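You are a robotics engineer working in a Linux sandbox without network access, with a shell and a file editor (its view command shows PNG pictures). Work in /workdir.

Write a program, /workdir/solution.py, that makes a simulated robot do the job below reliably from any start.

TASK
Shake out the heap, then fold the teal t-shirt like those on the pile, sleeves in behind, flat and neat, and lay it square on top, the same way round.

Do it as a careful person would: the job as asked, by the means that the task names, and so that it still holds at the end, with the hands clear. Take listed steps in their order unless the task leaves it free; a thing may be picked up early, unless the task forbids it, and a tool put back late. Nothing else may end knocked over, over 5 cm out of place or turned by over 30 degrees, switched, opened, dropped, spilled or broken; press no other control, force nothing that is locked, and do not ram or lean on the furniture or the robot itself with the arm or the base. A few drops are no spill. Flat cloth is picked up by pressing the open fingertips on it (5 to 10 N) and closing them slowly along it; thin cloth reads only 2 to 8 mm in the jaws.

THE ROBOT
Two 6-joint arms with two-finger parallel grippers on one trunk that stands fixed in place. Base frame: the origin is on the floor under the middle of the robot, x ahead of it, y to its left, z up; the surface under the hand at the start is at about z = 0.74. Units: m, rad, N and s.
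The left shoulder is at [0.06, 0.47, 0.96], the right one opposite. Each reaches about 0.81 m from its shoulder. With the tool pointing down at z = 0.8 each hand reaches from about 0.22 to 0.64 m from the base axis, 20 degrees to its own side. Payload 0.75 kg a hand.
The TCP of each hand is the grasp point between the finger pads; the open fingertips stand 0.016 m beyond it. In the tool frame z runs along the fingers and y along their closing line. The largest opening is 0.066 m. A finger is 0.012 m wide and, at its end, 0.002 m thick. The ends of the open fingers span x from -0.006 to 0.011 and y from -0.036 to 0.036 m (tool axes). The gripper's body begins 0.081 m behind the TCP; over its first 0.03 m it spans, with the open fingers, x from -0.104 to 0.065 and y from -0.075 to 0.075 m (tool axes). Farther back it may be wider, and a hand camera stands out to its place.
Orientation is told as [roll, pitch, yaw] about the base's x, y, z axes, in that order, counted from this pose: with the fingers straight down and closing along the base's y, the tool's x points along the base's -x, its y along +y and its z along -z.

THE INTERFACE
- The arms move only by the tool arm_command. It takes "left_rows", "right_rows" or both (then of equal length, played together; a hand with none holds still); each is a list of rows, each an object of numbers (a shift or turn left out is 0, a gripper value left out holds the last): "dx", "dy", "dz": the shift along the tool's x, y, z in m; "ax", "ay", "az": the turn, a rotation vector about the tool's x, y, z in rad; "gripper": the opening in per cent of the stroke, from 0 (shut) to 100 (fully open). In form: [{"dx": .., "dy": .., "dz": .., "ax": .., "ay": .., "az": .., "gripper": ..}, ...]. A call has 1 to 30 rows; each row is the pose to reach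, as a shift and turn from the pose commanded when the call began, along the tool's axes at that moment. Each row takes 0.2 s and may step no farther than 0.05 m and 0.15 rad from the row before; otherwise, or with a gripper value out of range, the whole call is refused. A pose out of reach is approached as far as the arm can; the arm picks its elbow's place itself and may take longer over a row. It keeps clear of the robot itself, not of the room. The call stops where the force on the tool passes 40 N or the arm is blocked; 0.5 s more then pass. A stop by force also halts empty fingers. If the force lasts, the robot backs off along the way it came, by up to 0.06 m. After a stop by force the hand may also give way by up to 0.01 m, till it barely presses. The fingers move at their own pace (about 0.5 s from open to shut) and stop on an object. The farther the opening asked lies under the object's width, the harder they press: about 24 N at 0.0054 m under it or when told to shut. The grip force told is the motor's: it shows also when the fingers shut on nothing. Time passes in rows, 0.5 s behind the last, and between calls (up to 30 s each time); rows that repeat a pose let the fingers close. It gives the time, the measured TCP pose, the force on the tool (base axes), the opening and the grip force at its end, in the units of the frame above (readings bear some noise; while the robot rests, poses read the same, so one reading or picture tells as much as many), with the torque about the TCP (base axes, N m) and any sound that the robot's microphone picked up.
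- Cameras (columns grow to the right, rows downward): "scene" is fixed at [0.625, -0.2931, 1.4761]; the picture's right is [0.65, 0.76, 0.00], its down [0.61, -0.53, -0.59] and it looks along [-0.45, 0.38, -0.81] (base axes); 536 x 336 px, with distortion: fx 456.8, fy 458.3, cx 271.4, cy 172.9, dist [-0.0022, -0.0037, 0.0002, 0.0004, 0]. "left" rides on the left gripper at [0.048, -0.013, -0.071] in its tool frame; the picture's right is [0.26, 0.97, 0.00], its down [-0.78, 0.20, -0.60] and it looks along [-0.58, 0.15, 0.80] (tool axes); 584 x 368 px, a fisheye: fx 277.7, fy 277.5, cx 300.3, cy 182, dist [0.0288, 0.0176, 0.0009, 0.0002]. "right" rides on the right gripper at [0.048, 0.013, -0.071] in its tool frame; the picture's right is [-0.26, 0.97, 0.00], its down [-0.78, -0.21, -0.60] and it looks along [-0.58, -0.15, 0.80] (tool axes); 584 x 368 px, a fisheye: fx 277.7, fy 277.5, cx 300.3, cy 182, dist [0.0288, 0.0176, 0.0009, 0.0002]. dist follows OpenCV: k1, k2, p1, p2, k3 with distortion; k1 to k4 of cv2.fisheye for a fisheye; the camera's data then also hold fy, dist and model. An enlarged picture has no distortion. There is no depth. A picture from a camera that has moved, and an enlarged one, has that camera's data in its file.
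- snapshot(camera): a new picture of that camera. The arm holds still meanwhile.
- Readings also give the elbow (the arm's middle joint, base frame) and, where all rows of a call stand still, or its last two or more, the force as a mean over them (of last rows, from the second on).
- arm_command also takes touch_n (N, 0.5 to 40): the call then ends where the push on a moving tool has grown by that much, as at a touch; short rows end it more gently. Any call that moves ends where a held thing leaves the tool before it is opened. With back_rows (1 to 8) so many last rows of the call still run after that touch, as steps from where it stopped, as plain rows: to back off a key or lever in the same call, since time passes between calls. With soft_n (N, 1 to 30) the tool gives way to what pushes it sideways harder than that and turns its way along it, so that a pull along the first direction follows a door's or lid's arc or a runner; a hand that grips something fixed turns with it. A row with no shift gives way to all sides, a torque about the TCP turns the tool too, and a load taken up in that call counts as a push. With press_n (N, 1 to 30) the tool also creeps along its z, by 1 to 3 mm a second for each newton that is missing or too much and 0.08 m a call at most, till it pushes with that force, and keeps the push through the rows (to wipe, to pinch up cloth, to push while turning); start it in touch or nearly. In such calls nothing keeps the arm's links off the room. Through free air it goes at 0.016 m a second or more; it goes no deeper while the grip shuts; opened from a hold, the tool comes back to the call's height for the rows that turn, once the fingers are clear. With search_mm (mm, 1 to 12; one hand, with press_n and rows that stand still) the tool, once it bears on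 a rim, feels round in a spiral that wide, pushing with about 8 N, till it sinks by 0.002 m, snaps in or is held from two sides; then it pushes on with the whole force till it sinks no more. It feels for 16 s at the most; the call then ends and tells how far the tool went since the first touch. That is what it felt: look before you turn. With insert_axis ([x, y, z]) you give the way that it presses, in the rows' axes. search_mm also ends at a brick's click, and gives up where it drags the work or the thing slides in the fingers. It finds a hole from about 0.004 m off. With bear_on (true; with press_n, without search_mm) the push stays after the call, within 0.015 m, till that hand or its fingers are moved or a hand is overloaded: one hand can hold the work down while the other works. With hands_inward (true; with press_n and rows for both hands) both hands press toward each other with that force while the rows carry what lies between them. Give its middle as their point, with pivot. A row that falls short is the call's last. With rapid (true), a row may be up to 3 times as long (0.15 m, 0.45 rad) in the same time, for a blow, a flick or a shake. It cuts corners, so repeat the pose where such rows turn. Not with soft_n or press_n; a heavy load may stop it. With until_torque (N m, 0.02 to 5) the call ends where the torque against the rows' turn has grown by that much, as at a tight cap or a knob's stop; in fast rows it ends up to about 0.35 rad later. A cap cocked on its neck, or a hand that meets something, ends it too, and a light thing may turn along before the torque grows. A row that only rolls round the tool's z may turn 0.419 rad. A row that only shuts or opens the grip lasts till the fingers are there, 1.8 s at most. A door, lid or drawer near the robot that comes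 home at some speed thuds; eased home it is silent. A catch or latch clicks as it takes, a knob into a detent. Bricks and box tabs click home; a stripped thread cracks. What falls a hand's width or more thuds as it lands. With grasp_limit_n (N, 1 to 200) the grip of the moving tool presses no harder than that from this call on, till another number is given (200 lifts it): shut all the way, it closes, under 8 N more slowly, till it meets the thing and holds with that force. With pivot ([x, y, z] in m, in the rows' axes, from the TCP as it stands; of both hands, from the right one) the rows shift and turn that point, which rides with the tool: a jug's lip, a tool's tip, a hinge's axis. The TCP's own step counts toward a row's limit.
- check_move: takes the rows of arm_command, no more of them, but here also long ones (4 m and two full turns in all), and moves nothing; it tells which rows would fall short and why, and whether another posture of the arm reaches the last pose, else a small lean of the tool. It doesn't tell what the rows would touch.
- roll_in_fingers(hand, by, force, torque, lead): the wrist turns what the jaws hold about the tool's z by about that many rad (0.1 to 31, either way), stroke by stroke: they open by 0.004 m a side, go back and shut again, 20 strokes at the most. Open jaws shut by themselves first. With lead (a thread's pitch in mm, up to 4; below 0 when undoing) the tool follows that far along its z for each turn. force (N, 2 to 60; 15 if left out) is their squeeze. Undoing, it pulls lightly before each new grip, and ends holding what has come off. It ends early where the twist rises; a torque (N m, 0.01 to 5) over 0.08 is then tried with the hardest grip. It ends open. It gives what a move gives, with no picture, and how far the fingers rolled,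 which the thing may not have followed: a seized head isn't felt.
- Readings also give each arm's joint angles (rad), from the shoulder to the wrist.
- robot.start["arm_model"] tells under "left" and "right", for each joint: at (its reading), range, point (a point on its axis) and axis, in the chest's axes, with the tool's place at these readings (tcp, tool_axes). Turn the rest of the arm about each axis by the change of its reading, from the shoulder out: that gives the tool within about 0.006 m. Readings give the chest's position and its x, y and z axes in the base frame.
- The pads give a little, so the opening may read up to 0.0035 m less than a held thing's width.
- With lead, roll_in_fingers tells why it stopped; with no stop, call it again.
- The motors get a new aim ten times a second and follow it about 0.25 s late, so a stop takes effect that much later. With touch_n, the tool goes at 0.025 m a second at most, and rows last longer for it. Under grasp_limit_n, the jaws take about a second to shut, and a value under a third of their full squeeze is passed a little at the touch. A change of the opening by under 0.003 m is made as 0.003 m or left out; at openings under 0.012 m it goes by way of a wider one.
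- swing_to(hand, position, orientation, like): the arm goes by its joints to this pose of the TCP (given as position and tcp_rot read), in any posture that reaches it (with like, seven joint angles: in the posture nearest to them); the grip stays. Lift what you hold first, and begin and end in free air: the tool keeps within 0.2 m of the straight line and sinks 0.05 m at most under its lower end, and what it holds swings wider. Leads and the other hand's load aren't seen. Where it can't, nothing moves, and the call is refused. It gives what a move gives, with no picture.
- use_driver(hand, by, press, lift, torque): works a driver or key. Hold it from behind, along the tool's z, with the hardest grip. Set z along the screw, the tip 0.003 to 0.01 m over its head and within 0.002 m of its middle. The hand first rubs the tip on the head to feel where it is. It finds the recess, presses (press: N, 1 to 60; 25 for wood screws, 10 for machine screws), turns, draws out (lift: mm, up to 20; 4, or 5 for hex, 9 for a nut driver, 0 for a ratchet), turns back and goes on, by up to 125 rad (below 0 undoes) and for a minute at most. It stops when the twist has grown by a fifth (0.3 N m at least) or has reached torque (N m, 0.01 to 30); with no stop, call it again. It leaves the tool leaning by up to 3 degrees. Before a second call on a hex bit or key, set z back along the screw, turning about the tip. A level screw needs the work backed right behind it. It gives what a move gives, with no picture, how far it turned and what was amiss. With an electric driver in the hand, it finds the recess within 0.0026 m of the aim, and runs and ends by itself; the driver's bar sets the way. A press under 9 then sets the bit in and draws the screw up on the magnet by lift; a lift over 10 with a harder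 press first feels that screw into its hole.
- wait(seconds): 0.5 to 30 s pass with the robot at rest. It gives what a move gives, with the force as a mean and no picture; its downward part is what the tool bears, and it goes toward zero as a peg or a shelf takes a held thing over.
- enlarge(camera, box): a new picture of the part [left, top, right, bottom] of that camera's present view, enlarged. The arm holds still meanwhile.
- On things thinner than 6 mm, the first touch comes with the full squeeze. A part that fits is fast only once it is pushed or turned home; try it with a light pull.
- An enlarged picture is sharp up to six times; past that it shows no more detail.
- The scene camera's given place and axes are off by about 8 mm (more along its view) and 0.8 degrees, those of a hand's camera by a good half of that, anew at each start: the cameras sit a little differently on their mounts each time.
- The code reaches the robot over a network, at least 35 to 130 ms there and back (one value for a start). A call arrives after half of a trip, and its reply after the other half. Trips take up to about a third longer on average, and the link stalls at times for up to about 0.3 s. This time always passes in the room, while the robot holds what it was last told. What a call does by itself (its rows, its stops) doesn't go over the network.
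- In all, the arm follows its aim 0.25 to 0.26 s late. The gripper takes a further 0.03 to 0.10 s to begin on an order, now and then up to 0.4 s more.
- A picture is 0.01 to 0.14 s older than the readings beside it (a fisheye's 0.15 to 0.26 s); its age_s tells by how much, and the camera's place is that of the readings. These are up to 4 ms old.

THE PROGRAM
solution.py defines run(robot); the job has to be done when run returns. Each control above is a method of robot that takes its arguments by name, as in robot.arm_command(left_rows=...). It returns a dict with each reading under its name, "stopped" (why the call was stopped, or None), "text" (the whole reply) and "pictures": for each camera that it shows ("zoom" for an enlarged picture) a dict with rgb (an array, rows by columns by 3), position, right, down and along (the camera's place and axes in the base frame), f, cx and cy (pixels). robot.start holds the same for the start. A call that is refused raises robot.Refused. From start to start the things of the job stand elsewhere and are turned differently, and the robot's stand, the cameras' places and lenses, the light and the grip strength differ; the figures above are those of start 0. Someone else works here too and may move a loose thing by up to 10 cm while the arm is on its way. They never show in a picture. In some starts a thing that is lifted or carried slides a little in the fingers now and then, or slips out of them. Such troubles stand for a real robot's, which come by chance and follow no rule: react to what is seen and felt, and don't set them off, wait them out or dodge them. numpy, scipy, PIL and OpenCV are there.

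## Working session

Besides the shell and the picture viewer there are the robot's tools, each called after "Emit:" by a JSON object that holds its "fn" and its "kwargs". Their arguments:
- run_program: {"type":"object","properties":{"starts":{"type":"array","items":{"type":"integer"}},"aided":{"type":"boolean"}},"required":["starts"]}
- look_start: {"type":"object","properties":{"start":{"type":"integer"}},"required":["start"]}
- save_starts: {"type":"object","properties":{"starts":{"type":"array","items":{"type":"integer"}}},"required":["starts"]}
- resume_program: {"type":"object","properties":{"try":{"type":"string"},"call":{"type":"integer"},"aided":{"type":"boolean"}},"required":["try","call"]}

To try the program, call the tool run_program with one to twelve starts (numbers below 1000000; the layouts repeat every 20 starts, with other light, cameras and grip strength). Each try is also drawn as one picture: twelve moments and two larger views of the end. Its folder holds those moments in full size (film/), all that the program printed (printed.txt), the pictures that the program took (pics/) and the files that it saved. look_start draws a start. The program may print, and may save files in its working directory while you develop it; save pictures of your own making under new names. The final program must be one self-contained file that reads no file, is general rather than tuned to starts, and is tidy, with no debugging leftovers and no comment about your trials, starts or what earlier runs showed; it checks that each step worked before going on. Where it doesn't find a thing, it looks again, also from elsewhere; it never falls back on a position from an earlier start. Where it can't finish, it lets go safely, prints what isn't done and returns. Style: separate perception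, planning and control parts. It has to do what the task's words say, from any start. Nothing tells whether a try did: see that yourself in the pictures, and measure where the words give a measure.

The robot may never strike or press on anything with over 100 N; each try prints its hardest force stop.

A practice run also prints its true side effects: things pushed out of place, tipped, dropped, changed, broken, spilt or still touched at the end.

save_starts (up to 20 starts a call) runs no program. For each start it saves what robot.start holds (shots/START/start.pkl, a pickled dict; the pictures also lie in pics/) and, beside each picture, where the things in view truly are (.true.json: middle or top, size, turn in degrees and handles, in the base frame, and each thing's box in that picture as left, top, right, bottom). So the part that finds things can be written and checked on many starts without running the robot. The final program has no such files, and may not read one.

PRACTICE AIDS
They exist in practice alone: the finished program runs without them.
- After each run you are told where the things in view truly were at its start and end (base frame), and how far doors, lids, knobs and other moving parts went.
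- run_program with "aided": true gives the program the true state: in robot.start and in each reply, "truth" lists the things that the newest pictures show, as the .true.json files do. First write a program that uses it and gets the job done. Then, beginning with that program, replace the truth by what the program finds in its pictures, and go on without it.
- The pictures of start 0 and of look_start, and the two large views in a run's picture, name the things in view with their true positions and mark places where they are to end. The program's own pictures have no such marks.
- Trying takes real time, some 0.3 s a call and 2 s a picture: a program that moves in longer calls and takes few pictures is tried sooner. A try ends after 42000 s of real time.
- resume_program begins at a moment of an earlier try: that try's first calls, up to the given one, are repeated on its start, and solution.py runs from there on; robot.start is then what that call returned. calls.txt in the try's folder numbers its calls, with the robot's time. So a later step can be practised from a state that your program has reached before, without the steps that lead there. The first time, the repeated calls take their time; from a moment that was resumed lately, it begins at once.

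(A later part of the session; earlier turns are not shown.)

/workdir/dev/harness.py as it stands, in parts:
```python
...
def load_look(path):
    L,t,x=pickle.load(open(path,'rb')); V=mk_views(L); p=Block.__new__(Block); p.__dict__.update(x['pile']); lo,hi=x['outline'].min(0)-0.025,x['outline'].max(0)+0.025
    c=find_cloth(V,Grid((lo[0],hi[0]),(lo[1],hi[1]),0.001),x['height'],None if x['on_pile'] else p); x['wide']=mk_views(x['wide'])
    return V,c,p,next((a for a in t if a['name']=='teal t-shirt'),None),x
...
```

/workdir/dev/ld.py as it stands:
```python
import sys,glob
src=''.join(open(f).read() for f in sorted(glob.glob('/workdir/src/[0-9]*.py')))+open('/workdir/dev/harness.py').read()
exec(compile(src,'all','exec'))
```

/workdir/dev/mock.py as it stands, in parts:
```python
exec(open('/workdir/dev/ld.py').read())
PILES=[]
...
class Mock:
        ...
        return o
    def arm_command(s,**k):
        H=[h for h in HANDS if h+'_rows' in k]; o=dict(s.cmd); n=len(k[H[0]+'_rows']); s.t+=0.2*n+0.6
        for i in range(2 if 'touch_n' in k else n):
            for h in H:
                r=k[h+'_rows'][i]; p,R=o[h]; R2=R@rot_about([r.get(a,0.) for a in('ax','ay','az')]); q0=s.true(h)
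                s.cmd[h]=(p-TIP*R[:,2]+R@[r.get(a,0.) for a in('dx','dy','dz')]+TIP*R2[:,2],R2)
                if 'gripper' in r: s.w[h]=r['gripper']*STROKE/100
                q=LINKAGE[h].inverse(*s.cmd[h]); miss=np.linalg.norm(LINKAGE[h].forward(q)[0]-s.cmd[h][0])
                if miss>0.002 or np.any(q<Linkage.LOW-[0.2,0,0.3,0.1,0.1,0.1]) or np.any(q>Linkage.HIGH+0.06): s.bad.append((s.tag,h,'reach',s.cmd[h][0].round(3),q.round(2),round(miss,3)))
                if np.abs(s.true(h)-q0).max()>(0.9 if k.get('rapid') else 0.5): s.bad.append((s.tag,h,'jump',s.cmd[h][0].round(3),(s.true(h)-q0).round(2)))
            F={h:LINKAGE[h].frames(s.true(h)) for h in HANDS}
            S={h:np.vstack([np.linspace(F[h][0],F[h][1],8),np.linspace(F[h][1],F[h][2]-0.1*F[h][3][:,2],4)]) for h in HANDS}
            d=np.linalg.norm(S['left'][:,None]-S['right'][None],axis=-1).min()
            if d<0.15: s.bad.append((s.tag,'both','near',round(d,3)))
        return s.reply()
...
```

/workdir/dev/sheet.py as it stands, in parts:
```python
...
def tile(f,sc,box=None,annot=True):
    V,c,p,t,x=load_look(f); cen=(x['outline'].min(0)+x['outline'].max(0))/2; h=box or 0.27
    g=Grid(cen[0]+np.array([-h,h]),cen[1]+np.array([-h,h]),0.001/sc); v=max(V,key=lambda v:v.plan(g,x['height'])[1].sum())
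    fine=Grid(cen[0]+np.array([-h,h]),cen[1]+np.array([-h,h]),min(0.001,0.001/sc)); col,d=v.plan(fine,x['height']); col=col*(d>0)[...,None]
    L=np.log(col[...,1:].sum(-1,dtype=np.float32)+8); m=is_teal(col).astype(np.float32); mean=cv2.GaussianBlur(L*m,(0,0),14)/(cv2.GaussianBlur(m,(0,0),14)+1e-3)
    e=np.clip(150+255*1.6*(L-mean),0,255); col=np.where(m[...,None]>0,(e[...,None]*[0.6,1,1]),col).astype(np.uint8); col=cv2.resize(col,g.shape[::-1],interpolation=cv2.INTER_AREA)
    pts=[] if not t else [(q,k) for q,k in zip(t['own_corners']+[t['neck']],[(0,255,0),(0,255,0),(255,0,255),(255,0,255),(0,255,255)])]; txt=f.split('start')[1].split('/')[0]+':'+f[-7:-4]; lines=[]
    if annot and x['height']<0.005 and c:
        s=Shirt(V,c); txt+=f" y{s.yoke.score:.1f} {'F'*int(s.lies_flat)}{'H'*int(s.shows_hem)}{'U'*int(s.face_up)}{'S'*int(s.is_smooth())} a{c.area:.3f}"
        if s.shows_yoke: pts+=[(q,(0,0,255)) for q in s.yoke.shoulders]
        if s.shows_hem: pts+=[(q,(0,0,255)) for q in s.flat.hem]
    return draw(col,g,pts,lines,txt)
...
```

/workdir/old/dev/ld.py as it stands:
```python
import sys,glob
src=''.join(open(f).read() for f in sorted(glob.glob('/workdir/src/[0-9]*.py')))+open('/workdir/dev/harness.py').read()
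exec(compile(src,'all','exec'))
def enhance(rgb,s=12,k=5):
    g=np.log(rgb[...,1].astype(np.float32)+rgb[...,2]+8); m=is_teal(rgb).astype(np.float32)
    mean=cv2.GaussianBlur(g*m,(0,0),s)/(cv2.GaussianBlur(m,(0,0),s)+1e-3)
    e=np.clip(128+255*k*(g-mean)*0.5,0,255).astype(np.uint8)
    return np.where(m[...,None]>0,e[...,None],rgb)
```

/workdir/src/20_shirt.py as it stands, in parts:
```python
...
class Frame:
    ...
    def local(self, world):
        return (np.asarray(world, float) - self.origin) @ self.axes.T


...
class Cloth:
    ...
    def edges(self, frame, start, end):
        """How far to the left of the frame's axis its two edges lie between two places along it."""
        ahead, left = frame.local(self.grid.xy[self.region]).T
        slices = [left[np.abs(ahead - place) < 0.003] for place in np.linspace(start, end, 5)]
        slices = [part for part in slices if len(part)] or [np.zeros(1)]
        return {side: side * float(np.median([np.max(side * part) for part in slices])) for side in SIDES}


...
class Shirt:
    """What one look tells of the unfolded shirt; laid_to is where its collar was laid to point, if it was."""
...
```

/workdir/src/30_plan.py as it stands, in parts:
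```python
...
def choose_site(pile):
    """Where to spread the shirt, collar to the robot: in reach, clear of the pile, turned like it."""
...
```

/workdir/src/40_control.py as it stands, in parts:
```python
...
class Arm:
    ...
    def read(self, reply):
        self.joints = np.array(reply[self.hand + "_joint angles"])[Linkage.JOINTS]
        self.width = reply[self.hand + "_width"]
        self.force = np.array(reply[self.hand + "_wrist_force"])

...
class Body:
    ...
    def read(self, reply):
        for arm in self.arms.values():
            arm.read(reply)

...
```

View /workdir/m.png

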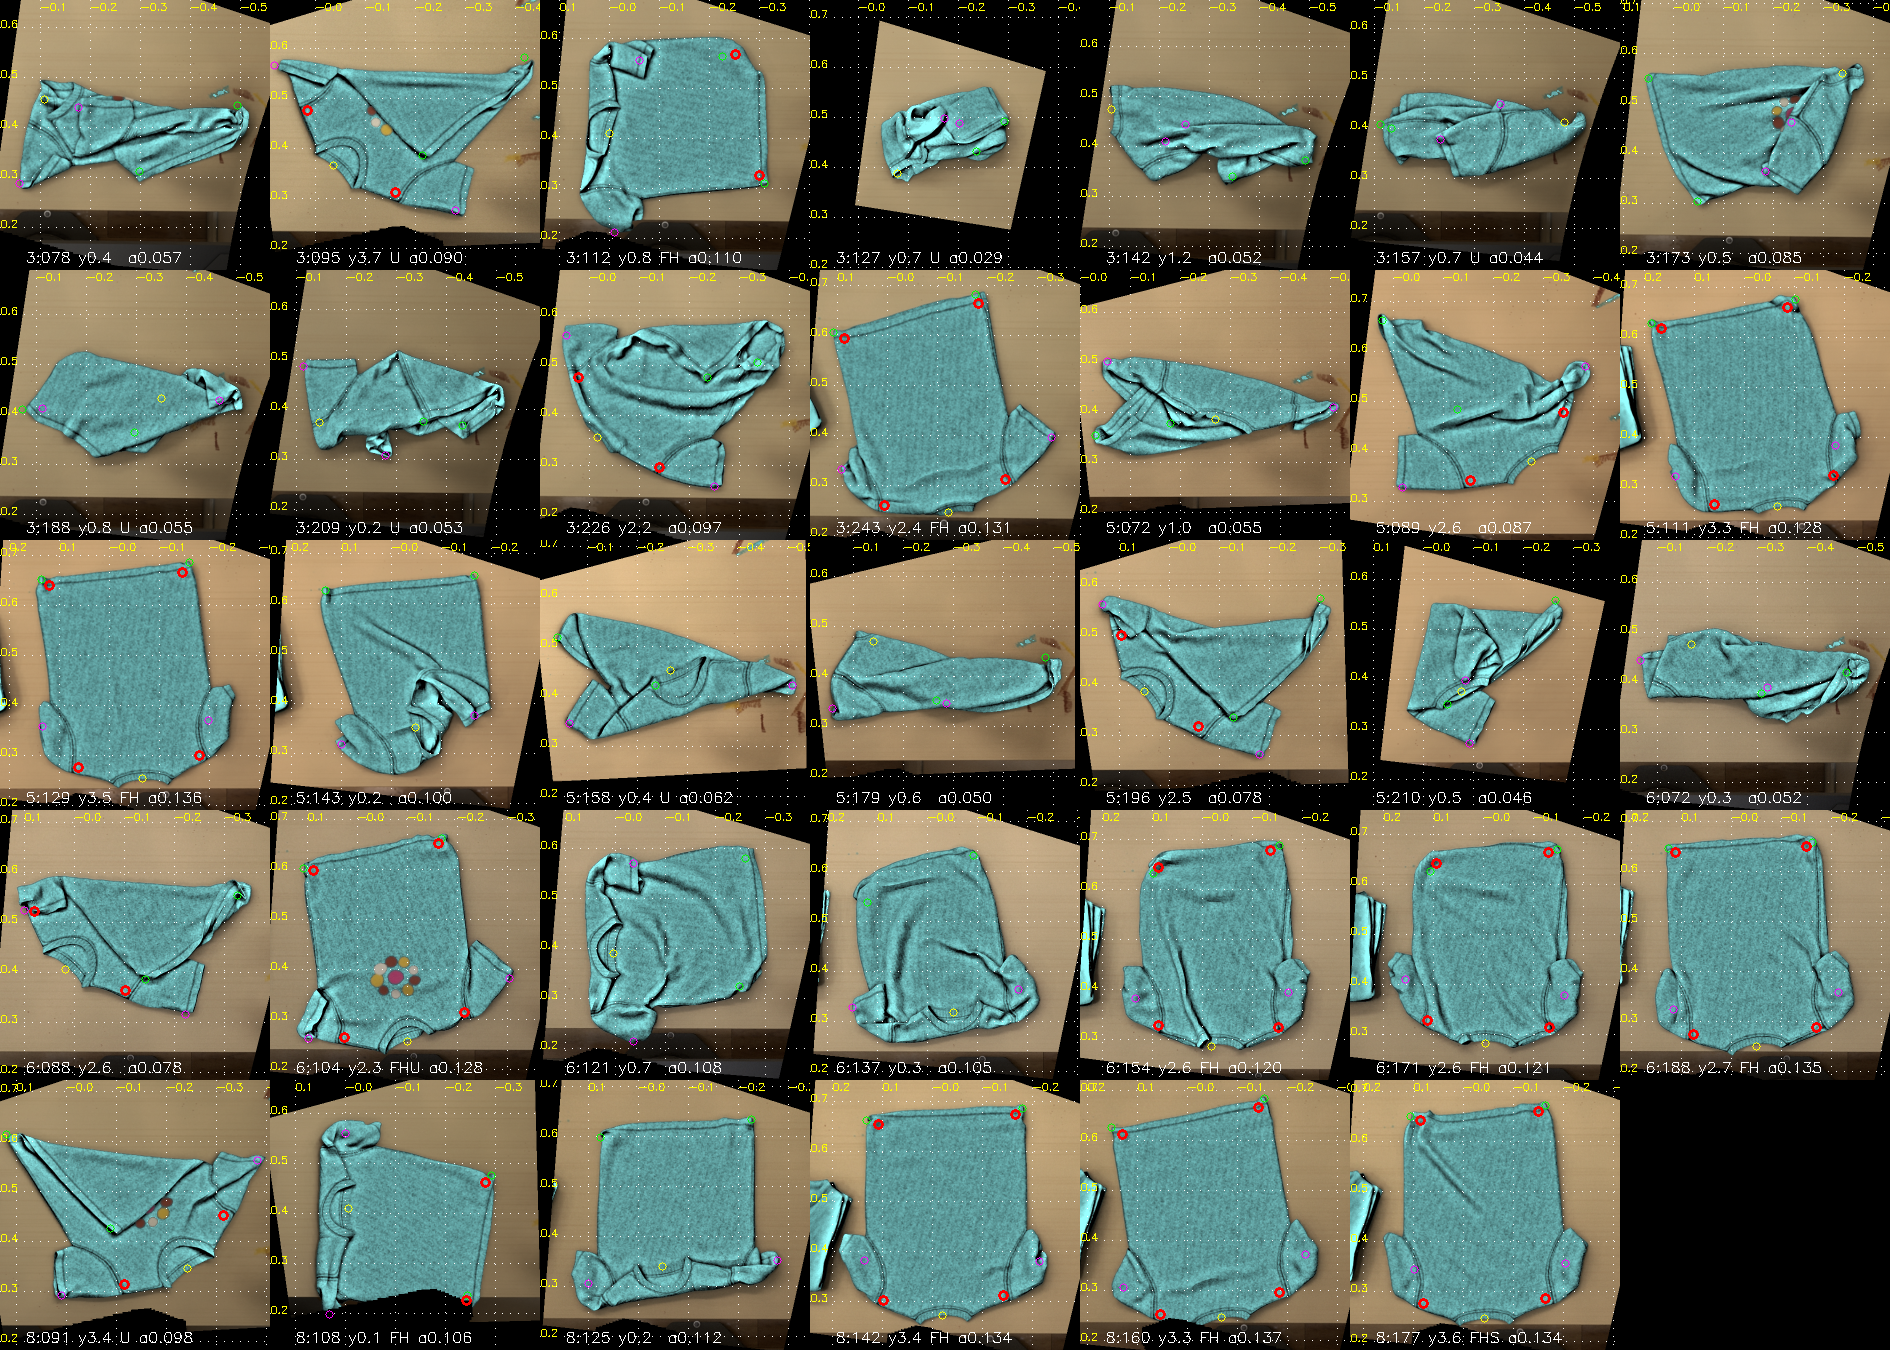

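```bash
cd /workdir && for s in 1 2 3 4 5 6 7 8 9 11; do echo == $s; grep -E "# (SHIRT|LAY|STROKE)" runs/035_start$s/log.txt | awk '{ if ($2=="LAY") printf "%s -> ", $3; else if ($2=="STROKE") printf "st "; else if ($4=="True") print $0; else print "-" }' | grep -v -- "-$" | sed -E 's/# SHIRT flat True//' | cut -c1-230; done; python3 - <<'EOF'
import cv2,glob,numpy as np
I=[cv2.imread(sorted(glob.glob(f'runs/035_start{s}/film/*'))[-1]) for s in (6,7,8,9,11)]+[cv2.imread(sorted(glob.glob(f'runs/035_start6/film/*'))[0])]
print([i.shape for i in I])
I=[cv2.resize(i[i.shape[0]//8:,i.shape[1]//2:],None,fx=2,fy=2,interpolation=cv2.INTER_CUBIC) for i in I]
cv2.imwrite('m.png',np.vstack([np.hstack(I[:3]),np.hstack(I[3:])]))
EOF
```

```text
== 1
shoulders ->    hem True yoke True up False smooth False sleeves [0.001, 0.729] score 3.62 [1.0, 0.916, 0.876, -0.027, 0.87, -0.014] [0.255, -0.106] met [0.667, 0.976, 0.857] 0.64 0.295 [0.246, -0.121, -2.785]
hem ->    hem True yoke True up False smooth False sleeves [0.0, 0.691] score 3.52 [0.683, 0.936, 1.0, -0.023, 0.931, -0.009] [0.291, -0.098] met [0.867, 1.0, 0.214] 0.82 0.299 [0.281, -0.109, -2.905]
shoulders ->    hem True yoke True up False smooth False sleeves [0.347, 0.455] score 2.72 [0.502, 0.978, 0.795, -0.012, 0.795, -0.336] [0.256, -0.102] met [0.6, 0.786, 1.0] 0.83 0.305 [0.238, -0.096, -2.951]
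hem ->    hem True yoke True up False smooth False sleeves [0.301, 0.669] score 3.28 [0.519, 0.983, 0.916, -0.022, 0.901, -0.013] [0.267, -0.133] met [1.0, 0.714, 1.0] 0.81 0.305 [0.262, -0.133, -2.89]
st st st st 
== 2
shoulders ->    hem True yoke True up True smooth False sleeves [0.726, 0.487] score 2.48 [0.183, 0.802, 0.803, -0.066, 0.77, -0.013] [0.251, -0.048] met [0.367, 1.0, 1.0] 0.65 0.284 [0.228, -0.049, -3.14]
shoulders ->    hem True yoke False up False smooth False sleeves [0.0, 0.513] score 0.55 [0.257, 0.346, 0.14, -0.198, 0.27, -0.265] [0.49, 0.059] met [0.733, 0.714, 0.0] 0.22 0.269 [0.385, 0.062, 1.747]
shoulders ->    hem True yoke False up False smooth False sleeves [0.361, 0.594] score 0.39 [-0.061, 0.136, 0.702, -0.04, 0.278, -0.621] [0.251, -0.041] met [0.133, 1.0, 1.0] 0.58 0.286 [0.199, -0.07, -2.976]
hem ->    hem True yoke True up False smooth True sleeves [0.296, 0.0] score 2.61 [0.614, 0.932, 0.966, -0.01, 0.113, -0.004] [0.262, -0.051] met [1.0, 1.0, 1.0] 0.54 0.288 [0.255, -0.06, -3.041]
st st 
== 3
shoulders ->    hem True yoke False up False smooth False sleeves [0.541, 0.0] score 0.83 [0.389, 0.74, 0.004, -0.061, 0.002, -0.246] [0.466, -0.317] met [0.167, 0.81, 0.0] 0.38 0.277 [0.43, 0.084, 1.618]
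shoulders ->    hem True yoke True up False smooth False sleeves [0.879, 0.505] score 2.4 [0.223, 0.746, 0.804, -0.066, 0.764, -0.068] [0.242, -0.128] met [0.867, 0.952, 1.0] 0.7 0.305 [0.233, -0.143, -2.888]
== 4
shoulders ->    hem True yoke False up False smooth False sleeves [0.177, 0.0] score 0.66 [0.039, 0.409, 0.001, -0.197, 0.629, -0.22] [0.434, -0.298] met [0.767, 0.714, 0.0] 0.15 0.287 [0.418, 0.066, 1.66]
shoulders ->    hem True yoke False up False smooth False sleeves [0.758, 0.052] score 0.74 [0.19, 0.349, 0.219, -0.064, 0.242, -0.193] [0.265, -0.188] met [0.333, 1.0, 0.964] 0.23 0.29 [0.213, -0.109, -2.872]
hem ->    hem True yoke True up False smooth True sleeves [0.332, 0.0] score 2.55 [0.459, 0.92, 0.983, -0.005, 0.209, -0.013] [0.252, -0.074] met [1.0, 0.976, 1.0] 0.55 0.263 [0.249, -0.08, -2.986]
st st st st    hem True yoke True up False smooth False sleeves [0.083, 0.0] score 2.02 [0.649, 0.996, 0.971, -0.008, 0.11, -0.7] [0.275, 0.109] met [0.867, 0.571, 1.0] 0.0 0.275 [0.246, 0.063, 2.823]
st st 
== 5
shoulders ->    hem True yoke True up False smooth False sleeves [0.492, 0.201] score 3.33 [0.765, 0.983, 0.92, -0.052, 0.98, -0.27] [0.253, -0.074] met [0.733, 1.0, 1.0] 0.74 0.286 [0.239, -0.07, -2.881]
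hem ->    hem True yoke True up False smooth False sleeves [0.55, 0.444] score 3.53 [0.74, 0.978, 0.989, -0.011, 0.874, -0.037] [0.242, -0.067] met [1.0, 0.762, 1.0] 0.96 0.297 [0.239, -0.066, -3.034]
== 6
shoulders ->    hem True yoke True up True smooth False sleeves [0.889, 0.202] score 2.31 [0.297, 0.697, 0.889, -0.316, 0.767, -0.023] [0.25, -0.103] met [0.5, 1.0, 0.893] 0.77 0.286 [0.225, -0.094, -3.023]
shoulders ->    hem True yoke False up False smooth False sleeves [0.685, 0.0] score 0.66 [0.093, 0.761, 0.019, -0.18, 0.073, -0.105] [0.451, -0.301] met [0.9, 0.643, 0.0] 0.11 0.275 [0.441, 0.07, 1.597]
shoulders ->    hem True yoke False up False smooth False sleeves [0.0, 0.272] score 0.33 [0.173, 0.56, 0.016, -0.111, 0.097, -0.409] [0.632, 0.029] met [0.033, 0.69, 0.893] 0.33 0.248 [0.211, -0.094, -2.808]
hem ->    hem True yoke True up False smooth False sleeves [0.04, 0.539] score 2.61 [0.421, 0.679, 0.949, -0.012, 0.583, -0.014] [0.279, -0.033] met [0.233, 0.905, 0.929] 0.49 0.257 [0.255, -0.052, -3.054]
hem ->    hem True yoke True up False smooth False sleeves [0.217, 0.409] score 2.59 [0.297, 0.947, 0.886, -0.009, 0.481, -0.01] [0.276, -0.009] met [0.467, 0.905, 0.714] 0.75 0.254 [0.253, -0.011, 3.131]
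shoulders ->    hem True yoke True up False smooth False sleeves [0.729, 0.33] score 2.7 [0.074, 0.809, 0.941, -0.057, 0.949, -0.013] [0.242, -0.05] met [0.967, 1.0, 1.0] 0.89 0.294 [0.232, -0.048, -3.076]
hem ->    hem True yoke True up False smooth True sleeves [0.549, 0.49] score 2.98 [0.411, 0.868, 0.813, -0.013, 0.907, -0.008] [0.254, -0.076] met [1.0, 0.929, 1.0] 0.95 0.291 [0.253, -0.078, -3.016]
st st st st    hem True yoke True up False smooth False sleeves [0.992, 0.816] score 2.96 [0.379, 0.979, 0.892, -0.066, 0.842, -0.064] [0.258, -0.052] met [0.767, 0.929, 1.0] 0.81 0.299 [0.245, -0.054, -3.099]
st st st st 
== 7
shoulders ->    hem True yoke False up False smooth False sleeves [0.983, 0.0] score 0.68 [0.259, 0.0, 0.088, -0.199, 0.646, -0.118] [0.612, -0.152] met [0.0, 0.905, 0.857] 0.4 0.254 [0.414, 0.136, 1.708]
shoulders ->    hem True yoke False up False smooth False sleeves [0.631, 0.0] score 0.22 [0.084, 0.0, 0.121, -0.576, 0.784, -0.192] [0.473, 0.115] met [0.067, 0.762, 0.929] 0.4 0.246 [0.217, -0.104, -2.869]
hem ->    hem True yoke True up False smooth True sleeves [0.241, 0.386] score 3.27 [0.711, 0.922, 0.84, -0.003, 0.91, -0.109] [0.259, -0.08] met [1.0, 0.929, 0.893] 0.84 0.271 [0.252, -0.085, -2.948]
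st st st st    hem True yoke True up False smooth False sleeves [0.839, 1.031] score 2.55 [0.423, 0.964, 0.848, -0.017, 0.727, -0.391] [0.26, -0.084] met [0.533, 0.976, 1.0] 0.77 0.27 [0.24, -0.106, -2.962]
st st st st 
== 8
shoulders ->    hem True yoke False up False smooth False sleeves [0.084, 0.649] score 0.13 [-0.049, 0.225, 0.002, -0.225, 0.6, -0.42] [0.371, 0.059] met [0.0, 1.0, 1.0] 0.36 0.269 [0.403, 0.141, 1.43]
shoulders ->    hem True yoke False up False smooth False sleeves [0.096, 0.061] score 0.17 [0.068, 0.659, 0.0, -0.341, 0.484, -0.7] [0.634, -0.124] met [0.667, 0.69, 0.0] 0.11 0.296 [0.271, -0.075, 3.127]
hem ->    hem True yoke True up False smooth False sleeves [0.652, 0.542] score 3.4 [0.766, 0.954, 0.904, -0.033, 0.819, -0.007] [0.26, -0.023] met [1.0, 0.714, 1.0] 0.76 0.304 [0.251, -0.028, -3.112]
shoulders ->    hem True yoke True up False smooth False sleeves [0.751, 0.556] score 3.26 [0.543, 0.933, 0.971, -0.097, 0.957, -0.049] [0.232, -0.071] met [1.0, 0.714, 1.0] 0.84 0.309 [0.225, -0.076, -2.947]
hem ->    hem True yoke True up False smooth True sleeves [0.653, 0.521] score 3.65 [0.838, 1.0, 0.927, -0.037, 0.93, -0.009] [0.236, -0.045] met [1.0, 1.0, 1.0] 0.86 0.265 [0.231, -0.05, -3.097]
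st st st st    hem True yoke True up False smooth False sleeves [0.969, 0.833] score 3.33 [0.515, 1.0, 0.924, -0.038, 0.992, -0.061] [0.216, -0.029] met [1.0, 0.714, 1.0] 0.84 0.292 [0.211, -0.03, -3.11]
st st st st 
== 9
shoulders ->    hem True yoke False up False smooth False sleeves [0.257, 0.787] score 0.24 [-0.305, 0.437, 0.037, -0.414, 0.979, -0.493] [0.371, 0.058] met [0.0, 1.0, 1.0] 0.32 0.272 [0.399, 0.133, 1.592]
shoulders ->    hem True yoke False up False smooth False sleeves [0.608, 0.372] score 0.77 [0.011, 0.223, 0.521, -0.019, 0.713, -0.683] [0.265, -0.12] met [0.067, 1.0, 1.0] 0.16 0.271 [0.219, -0.11, -2.936]
hem ->    hem True yoke True up False smooth True sleeves [0.279, 0.878] score 3.4 [0.63, 0.991, 0.891, -0.006, 0.927, -0.031] [0.266, -0.114] met [1.0, 1.0, 1.0] 0.89 0.246 [0.26, -0.124, -2.864]
st st    hem True yoke True up False smooth False sleeves [0.898, 0.48] score 3.19 [0.664, 0.949, 0.826, -0.024, 0.794, -0.021] [0.273, -0.144] met [0.767, 0.952, 0.964] 0.47 0.254 [0.251, -0.115, -2.921]
st st    hem True yoke False up False smooth False sleeves [0.612, 0.0] score 1.7 [0.48, 0.863, 0.997, -0.005, 0.064, -0.7] [0.218, 0.035] met [0.933, 0.524, 1.0] 0.38 0.254 [0.213, 0.011, 3.087]
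st st st st 
== 11
shoulders ->    hem True yoke False up False smooth False sleeves [0.068, 0.036] score 0.54 [-0.019, 0.147, 0.747, -0.609, 0.422, -0.152] [0.413, 0.065] met [0.667, 0.762, 0.0] 0.23 0.304 [0.41, 0.072, 1.49]
shoulders ->    hem True yoke False up False smooth False sleeves [0.567, 0.544] score 0.53 [0.5, 0.0, 0.102, -0.147, 0.242, -0.171] [0.26, -0.175] met [0.5, 0.952, 0.0] 0.37 0.305 [0.226, -0.086, -3.068]
hem ->    hem True yoke True up False smooth True sleeves [0.56, 0.495] score 3.21 [0.721, 0.743, 0.794, -0.014, 0.983, -0.013] [0.245, -0.07] met [1.0, 1.0, 1.0] 0.87 0.301 [0.243, -0.077, -3.008]
st st st st    hem True yoke True up False smooth True sleeves [1.02, 0.848] score 3.17 [0.503, 0.893, 0.888, -0.025, 0.92, -0.004] [0.25, -0.06] met [0.967, 0.881, 1.0] 0.82 0.306 [0.239, -0.058, -3.055]
st st st st 
[(400, 640, 3), (400, 640, 3), (400, 640, 3), (400, 640, 3), (400, 640, 3), (400, 640, 3)]
```

View /workdir/m.png

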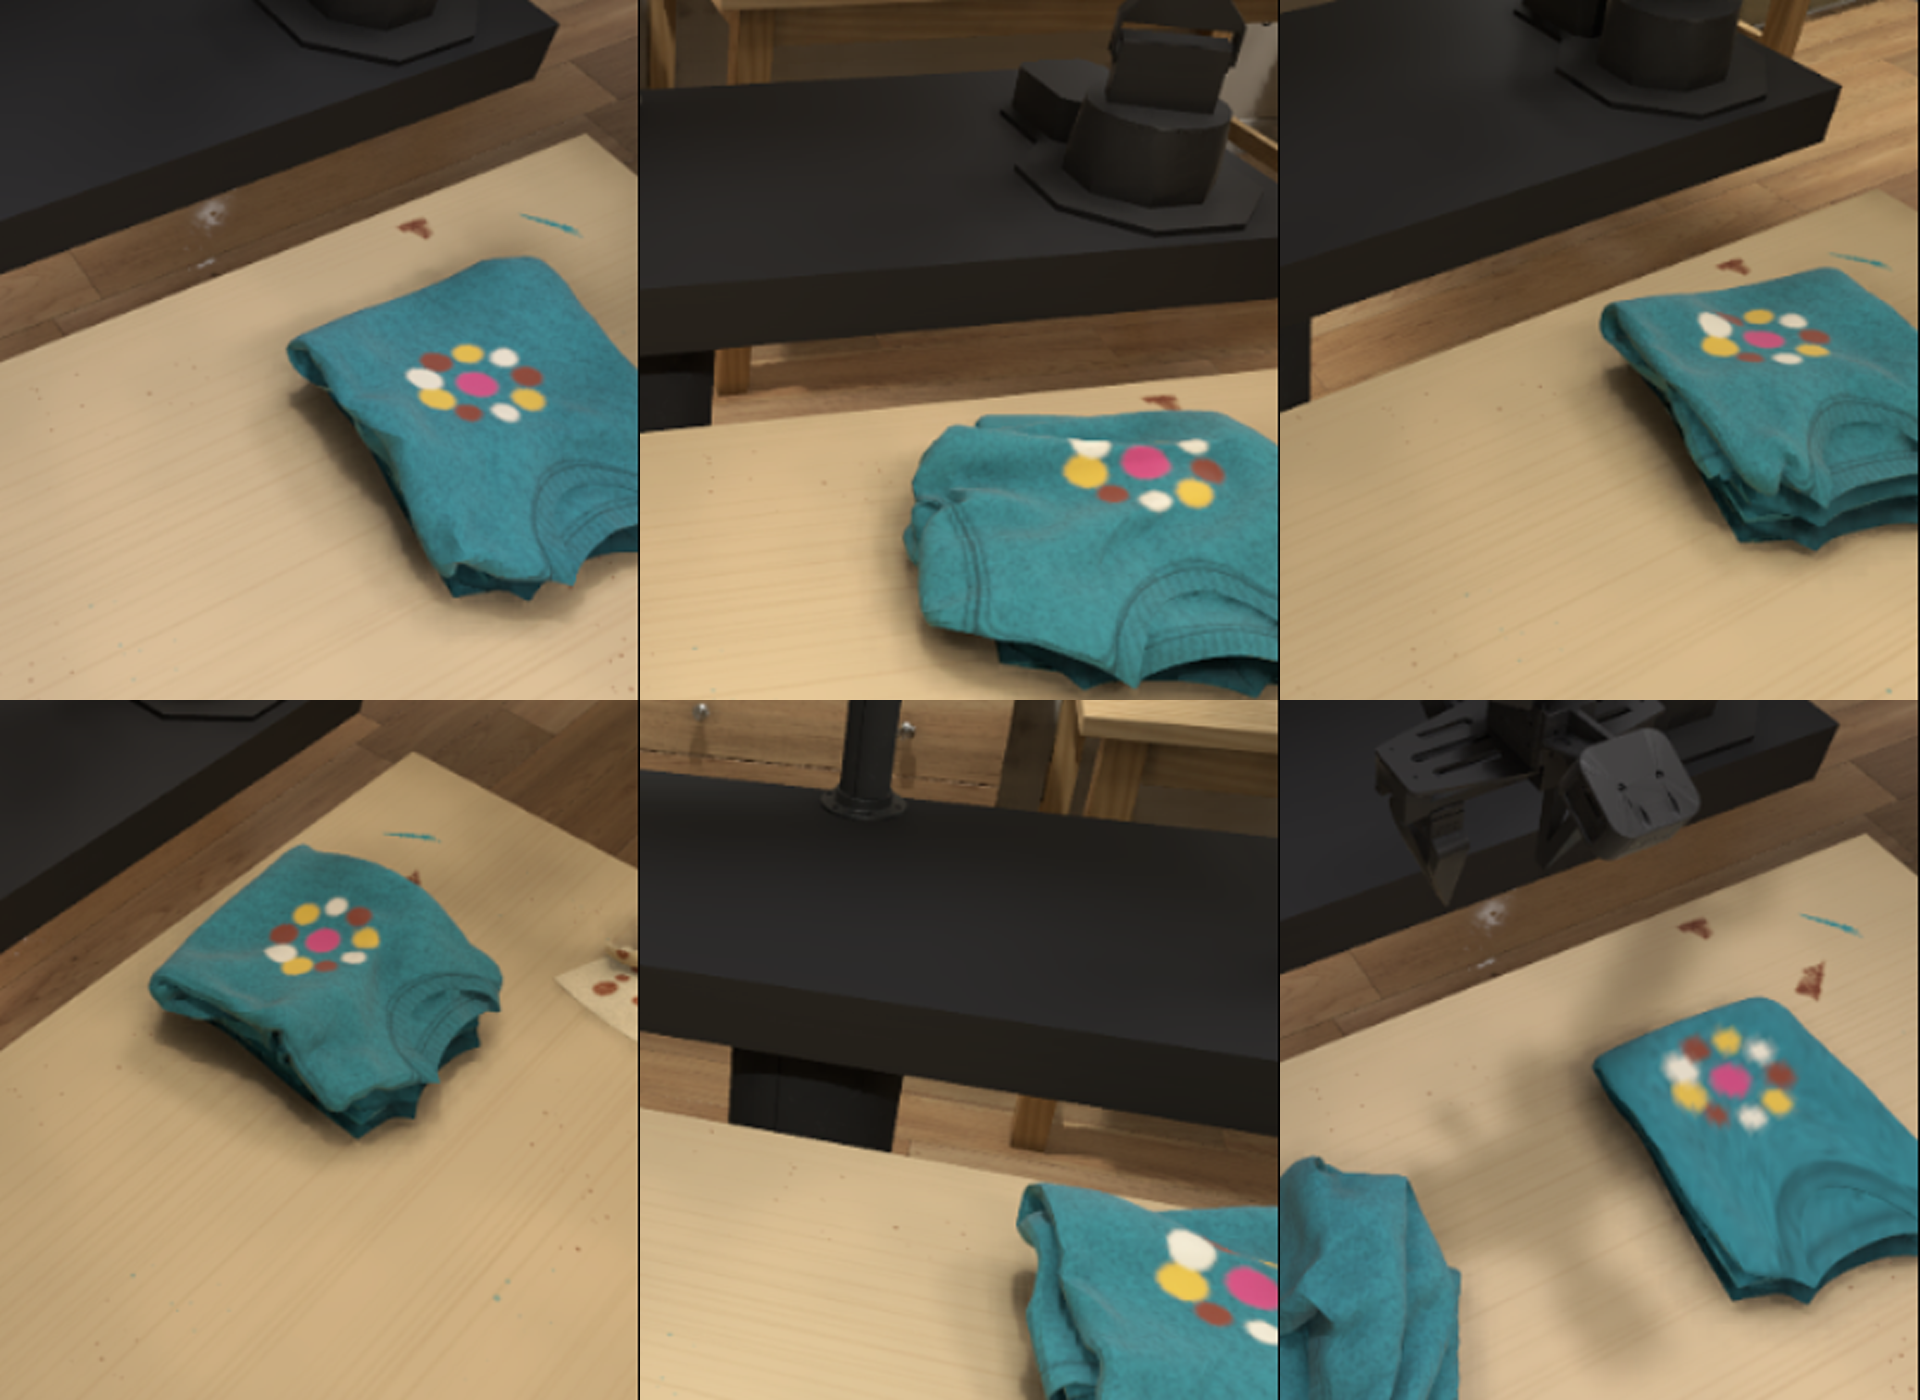

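```bash
cd /workdir && for s in 6 7 8 9 11; do echo == $s; grep -A9 "# CLAMP" runs/035_start$s/log.txt | cut -c1-300 | sed -E 's/np.float64//g; s/arm_command//'; grep LOOK runs/035_start$s/log.txt | tail -n 2 | cut -c1-220; done
```

```text
== 6
  # CLAMP packet [0.558, -0.052, 15.576, 0.231, 0.205] share 1.0000000000000002 {'left': -1.5707963267948966, 'right': (1.2000000000000002)} {'left': 0.78, 'right': 0.78} {'left': 0.85, 'right': 1.0} [[0.01, 0.1], [-0.06, -0.105]]
293  t=434.8 real=1 rapid=True | l n=8 [0.5426, 0.0614, 0.8532] F=[-0.2, 0.0, 0.3] w=0.0598 | r n=8 [0.5327, -0.1835, 0.8538] F=[0.1, 0.0, 1.5] w=0.0605 
294  t=436.6 real=4  | l n=6 [0.5516, 0.0335, 0.7792] F=[-2.7, 2.0, 1.6] w=0.0598 | r n=6 [0.5368, -0.1567, 0.7804] F=[-2.9, -1.5, 2.1] w=0.0605 
295  t=439.0 real=25  | l n=5 [0.5449, 0.0443, 0.7655] F=[0.0, -2.1, 4.2] w=0.0061 | r n=5 [0.5358, -0.1699, 0.7659] F=[0.4, 1.3, 3.4] w=0.0051 
296  t=443.6 real=60  | l n=20 [0.4741, 0.3948, 0.8161] F=[-1.9, -2.4, 1.7] w=0.0054 | r n=20 [0.4204, 0.1802, 0.8156] F=[-2.4, -2.3, 1.5] w=0.0044 
297  t=445.8 real=15  | l n=8 [0.473, 0.4802, 0.8849] F=[-0.1, -0.7, -1.0] w=0.0394 | r n=8 [0.3915, 0.1048, 0.879] F=[1.6, 3.7, -3.2] w=0.0405 
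298  t=448.4 real=2 rapid=True | l n=10 [0.2858, 0.2054, 1.4315] F=[0.4, 0.4, -1.3] w=0.0656 | r n=10 [0.2464, -0.2073, 1.4195] F=[-1.3, -0.9, -4.4] w=0.066 
299 snapshot t=448.4 real=1 camera=left 
300 snapshot t=448.4 real=1 camera=right 
301 enlarge t=448.4 real=1 camera=left box=[198, 246, 345, 368] 3.31 times; it has an f, cx and cy of its own
  # LOOK 292 area 0.045 pile [0.465, 0.297, 2.219, 0.214, 0.174, 0.034] truth [0.33, 0.777, [0.667, -0.024, 0.746]] [([0.463, 0.297], -86.0), ([0.478, 0.29], -95.0)] rss 218
  # LOOK 302 area 0.0465 pile [0.465, 0.297, 2.219, 0.214, 0.174, 0.034] truth [0.33, 0.821, [0.573, 0.3, 0.787]] [([0.463, 0.297], -86.0), ([0.478, 0.29], -95.0)] rss 218
== 7
  # CLAMP packet [0.534, -0.039, 15.807, 0.236, 0.203] share 1.0000000000000002 {'left': -1.5707963267948966, 'right': (1.5)} {'left': 0.66, 'right': 0.78} {'left': 0.85, 'right': 0.8} [[-0.004, 0.101], [-0.015, -0.105]]
302  t=484.3 real=1 rapid=True | l n=7 [0.5113, 0.0616, 0.8466] F=[0.3, -1.2, -0.7] w=0.0605 | r n=7 [0.5581, -0.1622, 0.8438] F=[1.0, 0.3, 0.4] w=0.0599 
303  t=486.1 real=3  | l n=6 [0.516, 0.0397, 0.7756] F=[-3.1, 2.1, 1.9] w=0.0605 | r n=6 [0.5527, -0.1323, 0.7713] F=[-4.5, -1.9, 1.5] w=0.0599 
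304  t=488.4 real=23  | l n=5 [0.5112, 0.0492, 0.7684] F=[2.8, -4.1, 3.1] w=0.0073 | r n=5 [0.5576, -0.1467, 0.7588] F=[0.6, 1.9, 1.9] w=0.0028 
305  t=492.8 real=72  | l n=19 [0.4349, 0.3531, 0.8096] F=[-2.2, -2.4, 2.7] w=0.007 | r n=19 [0.3878, 0.1471, 0.8175] F=[-2.0, -3.5, 1.5] w=0.0025 
306  t=495.0 real=18  | l n=8 [0.454, 0.4375, 0.8789] F=[0.6, -0.2, -2.2] w=0.04 | r n=8 [0.3648, 0.0686, 0.8804] F=[2.6, 4.6, -0.5] w=0.0395 
307  t=497.6 real=2 rapid=True | l n=10 [0.2942, 0.2006, 1.4325] F=[-1.5, 1.1, -4.0] w=0.0661 | r n=10 [0.2635, -0.2082, 1.4191] F=[-1.7, -0.3, -4.5] w=0.0655 
308 snapshot t=497.6 real=1 camera=left 
309 snapshot t=497.6 real=1 camera=right 
310 enlarge t=497.6 real=1 camera=left box=[209, 231, 374, 368] 2.96 times; it has an f, cx and cy of its own
  # LOOK 301 area 0.0459 pile [0.415, 0.252, -11.573, 0.208, 0.17, 0.034] truth [0.34, 0.776, [0.647, 0.011, 0.742]] [([0.423, 0.253], -102.0), ([0.432, 0.249], -103.0)] rss 218
  # LOOK 311 area 0.0479 pile [0.415, 0.252, -11.573, 0.208, 0.17, 0.034] truth [0.32, 0.827, [0.534, 0.258, 0.777]] [([0.417, 0.276], -103.0), ([0.429, 0.253], -103.0)] rss 218
== 8
  # CLAMP packet [0.489, -0.027, 1.306, 0.212, 0.188] share 1.0000000000000002 {'left': -1.5707963267948966, 'right': (1.5)} {'left': 0.66, 'right': 0.78} {'left': 0.85, 'right': 0.8} [[-0.004, 0.094], [-0.015, -0.094]]
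269  t=390.0 real=2 rapid=True | l n=7 [0.4939, 0.0712, 0.8497] F=[1.0, -0.8, 0.8] w=0.0596 | r n=7 [0.4683, -0.1266, 0.8512] F=[-0.2, -0.1, 0.5] w=0.0605 
270  t=391.8 real=4  | l n=6 [0.4896, 0.0408, 0.7773] F=[-3.8, 3.1, 1.4] w=0.0596 | r n=6 [0.4723, -0.1046, 0.777] F=[-2.4, -1.2, 1.6] w=0.0605 
271  t=394.3 real=29  | l n=5 [0.4865, 0.0543, 0.7622] F=[1.3, -3.1, 3.0] w=0.0059 | r n=5 [0.4722, -0.1199, 0.76] F=[1.3, 1.2, 2.2] w=0.0052 
272  t=398.5 real=77  | l n=18 [0.4529, 0.3526, 0.8149] F=[-2.6, -3.3, 0.9] w=0.0058 | r n=18 [0.3897, 0.1849, 0.8302] F=[-2.0, -3.4, 1.0] w=0.0052 
273  t=400.7 real=19  | l n=8 [0.4713, 0.4391, 0.8862] F=[-0.3, -0.4, -1.6] w=0.0398 | r n=8 [0.3648, 0.1051, 0.8908] F=[1.9, 4.4, -0.4] w=0.0401 
274  t=403.3 real=2 rapid=True | l n=10 [0.2865, 0.2042, 1.4347] F=[-0.9, 0.7, -3.0] w=0.0659 | r n=10 [0.2481, -0.1991, 1.426] F=[-0.7, 1.0, -2.3] w=0.0661 
275 snapshot t=403.3 real=1 camera=left 
276 snapshot t=403.3 real=1 camera=right 
277 enlarge t=403.3 real=1 camera=left box=[200, 231, 366, 368] 2.93 times; it has an f, cx and cy of its own
  # LOOK 268 area 0.0374 pile [0.432, 0.27, -13.88, 0.207, 0.169, 0.038] truth [0.27, 0.778, [0.591, -0.01, 0.742]] [([0.437, 0.271], -104.0), ([0.446, 0.27], -106.0)] rss 218
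  # LOOK 278 area 0.039 pile [0.432, 0.27, -13.88, 0.207, 0.169, 0.038] truth [0.28, 0.825, [0.528, 0.254, 0.783]] [([0.436, 0.272], -103.0), ([0.446, 0.271], -106.0)] rss 218
== 9
  # CLAMP packet [0.504, -0.009, -6.763, 0.22, 0.193] share 1.0000000000000002 {'left': -1.5707963267948966, 'right': (1.5)} {'left': 0.78, 'right': 0.78} {'left': 0.85, 'right': 0.8} [[-0.004, 0.098], [-0.015, -0.098]]
235  t=343.3 real=1 rapid=True | l n=7 [0.518, 0.0969, 0.8552] F=[0.7, 0.6, -0.4] w=0.0605 | r n=7 [0.4744, -0.1076, 0.8437] F=[0.1, 0.9, 1.1] w=0.0598 
236  t=345.1 real=7  | l n=6 [0.5223, 0.0785, 0.7844] F=[-3.8, 2.1, 1.7] w=0.0605 | r n=6 [0.4852, -0.0892, 0.7741] F=[-2.3, -2.8, 2.4] w=0.0598 
237  t=347.3 real=32  | l n=5 [0.5209, 0.0822, 0.7716] F=[0.3, -1.9, 6.7] w=0.0095 | r n=5 [0.474, -0.095, 0.7588] F=[-0.1, 1.6, 7.4] w=0.0054 
238  t=351.3 real=82  | l n=17 [0.3873, 0.3588, 0.8137] F=[0.9, -2.9, 2.2] w=0.0092 | r n=17 [0.3771, 0.1665, 0.813] F=[-2.9, -2.2, 0.9] w=0.0048 
239  t=353.6 real=39  | l n=8 [0.3777, 0.4416, 0.8882] F=[-0.4, -0.4, -1.9] w=0.0401 | r n=8 [0.382, 0.0822, 0.8734] F=[2.8, 3.4, -1.4] w=0.0394 
240  t=356.2 real=2 rapid=True | l n=10 [0.2772, 0.2043, 1.4303] F=[-1.0, 0.2, -4.2] w=0.066 | r n=10 [0.2532, -0.2044, 1.4103] F=[-1.0, -0.8, -2.3] w=0.0656 
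241 snapshot t=356.2 real=1 camera=left 
242 snapshot t=356.2 real=1 camera=right 
243 enlarge t=356.2 real=1 camera=left box=[220, 237, 377, 368] 3.13 times; it has an f, cx and cy of its own
  # LOOK 234 area 0.0404 pile [0.389, 0.261, 5.09, 0.209, 0.17, 0.034] truth [0.3, 0.782, [0.613, 0.005, 0.742]] [([0.392, 0.261], -85.0), ([0.404, 0.268], -88.0)] rss 219
  # LOOK 244 area 0.0434 pile [0.389, 0.261, 5.09, 0.209, 0.17, 0.034] truth [0.32, 0.826, [0.492, 0.288, 0.783]] [([0.392, 0.261], -85.0), ([0.404, 0.268], -88.0)] rss 219
== 11
  # CLAMP packet [0.54, -0.028, 5.921, 0.234, 0.201] share 1.0000000000000002 {'left': -1.5707963267948966, 'right': (1.05)} {'left': 0.78, 'right': 0.78} {'left': 0.85, 'right': 0.9} [[0.001, 0.101], [-0.03, -0.1]]
234  t=360.3 real=2 rapid=True | l n=8 [0.5272, 0.0742, 0.8394] F=[0.4, -0.6, 0.5] w=0.06 | r n=8 [0.513, -0.1467, 0.8465] F=[0.2, 0.8, 2.1] w=0.0597 
235  t=362.3 real=9  | l n=6 [0.5278, 0.0433, 0.7705] F=[-3.4, 2.5, 2.2] w=0.06 | r n=6 [0.5264, -0.1214, 0.7722] F=[-2.6, -1.2, 1.3] w=0.0597 
236  t=364.5 real=49  | l n=5 [0.5265, 0.0562, 0.7566] F=[1.1, -2.8, 4.3] w=0.0075 | r n=5 [0.5172, -0.1321, 0.7588] F=[0.9, 1.4, 5.0] w=0.0059 
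237  t=369.0 real=96  | l n=19 [0.3859, 0.3818, 0.8105] F=[0.6, -3.1, 1.1] w=0.0067 | r n=19 [0.403, 0.1801, 0.8123] F=[-2.6, -1.8, 0.9] w=0.0058 
238  t=371.2 real=25  | l n=8 [0.3708, 0.4669, 0.8784] F=[0.1, -0.1, -1.1] w=0.0397 | r n=8 [0.3826, 0.1007, 0.8781] F=[2.4, 3.2, -0.7] w=0.0397 
239  t=373.9 real=2 rapid=True | l n=10 [0.293, 0.1973, 1.4268] F=[0.5, -1.5, 2.5] w=0.0658 | r n=10 [0.2583, -0.2112, 1.4113] F=[-0.6, 0.3, -2.4] w=0.0658 
240 snapshot t=373.9 real=1 camera=left 
241 snapshot t=373.9 real=1 camera=right 
242 enlarge t=373.9 real=1 camera=left box=[207, 241, 377, 368] 2.87 times; it has an f, cx and cy of its own
  # LOOK 233 area 0.0438 pile [0.411, 0.293, 13.683, 0.208, 0.169, 0.038] truth [0.32, 0.778, [0.65, -0.018, 0.744]] [([0.417, 0.291], -77.0), ([0.426, 0.304], -80.0)] rss 219
  # LOOK 243 area 0.0435 pile [0.411, 0.293, 13.683, 0.208, 0.169, 0.038] truth [0.3, 0.828, [0.508, 0.313, 0.785]] [([0.417, 0.291], -77.0), ([0.426, 0.304], -80.0)] rss 219
```

```bash
cd /workdir && cat > /tmp/g.py <<'EOF'
exec(open('/workdir/dev/ld.py').read())
for f in ['1/views_207','5/views_129','8/views_142','8/views_160','8/views_216','6/views_205','6/views_242','11/views_146','11/views_182','2/views_157','9/views_143','7/views_208','3/views_243','4/views_141']:
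    V,c,p,t,x=load_look(f'/workdir/runs/035_start{f}.pkl'); s=Shirt(V,c,choose_site(p).angle); F=s.flat
    e=[c.edges(F,a-0.005,a+0.005) for a in (-0.22,-0.26,-0.3,-0.34,-0.38,-0.41)]
    loc=F.local(c.outline)
    print(f,'L',np.round([k[1] for k in e],3),'R',np.round([k[-1] for k in e],3),'len',np.round([loc[:,0].max(),loc[:,0].min()],3),'neck',np.round(F.local(t['neck'][:2]),3),'hemc',np.round(F.local(np.array(t['own_corners'])[:2,:2]),3).tolist())
EOF
python3 /tmp/g.py
```

```text
1/views_207 L [0.154 0.153 0.153 0.153 0.153 0.154] R [-0.162 -0.163 -0.165 -0.166 -0.165 -0.164] len [-0.003 -0.432] neck [-0.007 -0.001] hemc [[-0.427, -0.155], [-0.424, 0.146]]
5/views_129 L [0.154 0.153 0.153 0.152 0.151 0.149] R [-0.161 -0.162 -0.163 -0.166 -0.167 -0.166] len [-0.001 -0.432] neck [-0.013  0.002] hemc [[-0.432, -0.155], [-0.434, 0.143]]
8/views_142 L [0.166 0.164 0.164 0.164 0.168 0.166] R [-0.155 -0.154 -0.152 -0.15  -0.149 -0.142] len [-0.007 -0.43 ] neck [-0.02  -0.008] hemc [[-0.414, -0.147], [-0.428, 0.165]]
8/views_160 L [0.165 0.164 0.165 0.166 0.17  0.17 ] R [-0.156 -0.154 -0.152 -0.15  -0.149 -0.145] len [-0.006 -0.432] neck [-0.02  -0.003] hemc [[-0.435, -0.146], [-0.433, 0.166]]
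8/views_216 L [0.166 0.165 0.164 0.165 0.165 0.162] R [-0.159 -0.156 -0.155 -0.154 -0.153 -0.145] len [-0.004 -0.432] neck [-0.018 -0.001] hemc [[-0.429, -0.14], [-0.43, 0.154]]
6/views_205 L [0.157 0.161 0.162 0.161 0.162 0.155] R [-0.155 -0.156 -0.154 -0.152 -0.151 -0.147] len [-0.001 -0.433] neck [-0.009 -0.004] hemc [[-0.422, -0.14], [-0.417, 0.142]]
6/views_242 L [0.155 0.154 0.153 0.153 0.156 0.149] R [-0.161 -0.163 -0.163 -0.162 -0.162 -0.159] len [-0.013 -0.428] neck [-0.02  -0.005] hemc [[-0.424, -0.15], [-0.419, 0.137]]
11/views_146 L [0.16  0.159 0.159 0.159 0.16  0.159] R [-0.156 -0.154 -0.153 -0.151 -0.149 -0.145] len [-0.    -0.432] neck [-0.009 -0.002] hemc [[-0.422, -0.143], [-0.427, 0.167]]
11/views_182 L [0.162 0.161 0.16  0.16  0.162 0.162] R [-0.159 -0.157 -0.155 -0.153 -0.151 -0.147] len [-0.009 -0.429] neck [-0.018  0.005] hemc [[-0.424, -0.143], [-0.424, 0.17]]
2/views_157 L [0.156 0.157 0.156 0.155 0.148 0.148] R [-0.15  -0.155 -0.158 -0.159 -0.157 -0.151] len [-0.009 -0.432] neck [-0.009 -0.007] hemc [[-0.419, -0.148], [-0.406, 0.143]]
9/views_143 L [0.151 0.152 0.15  0.146 0.138 0.135] R [-0.154 -0.15  -0.144 -0.139 -0.136 -0.131] len [-0.006 -0.433] neck [-0.018 -0.01 ] hemc [[-0.426, -0.11], [-0.403, 0.112]]
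7/views_208 L [0.152 0.152 0.15  0.148 0.146 0.147] R [-0.16  -0.16  -0.157 -0.15  -0.136 -0.113] len [-0.004 -0.433] neck [-0.02  -0.004] hemc [[-0.414, -0.101], [-0.431, 0.154]]
3/views_243 L [0.15  0.152 0.154 0.157 0.161 0.165] R [-0.153 -0.154 -0.152 -0.151 -0.151 -0.149] len [-0.009 -0.428] neck [-0.016 -0.017] hemc [[-0.423, -0.148], [-0.424, 0.146]]
4/views_141 L [0.151 0.151 0.151 0.149 0.145 0.138] R [-0.15  -0.152 -0.15  -0.15  -0.147 -0.133] len [ 0.002 -0.435] neck [-0.011 -0.006] hemc [[-0.409, -0.117], [-0.414, 0.136]]
```

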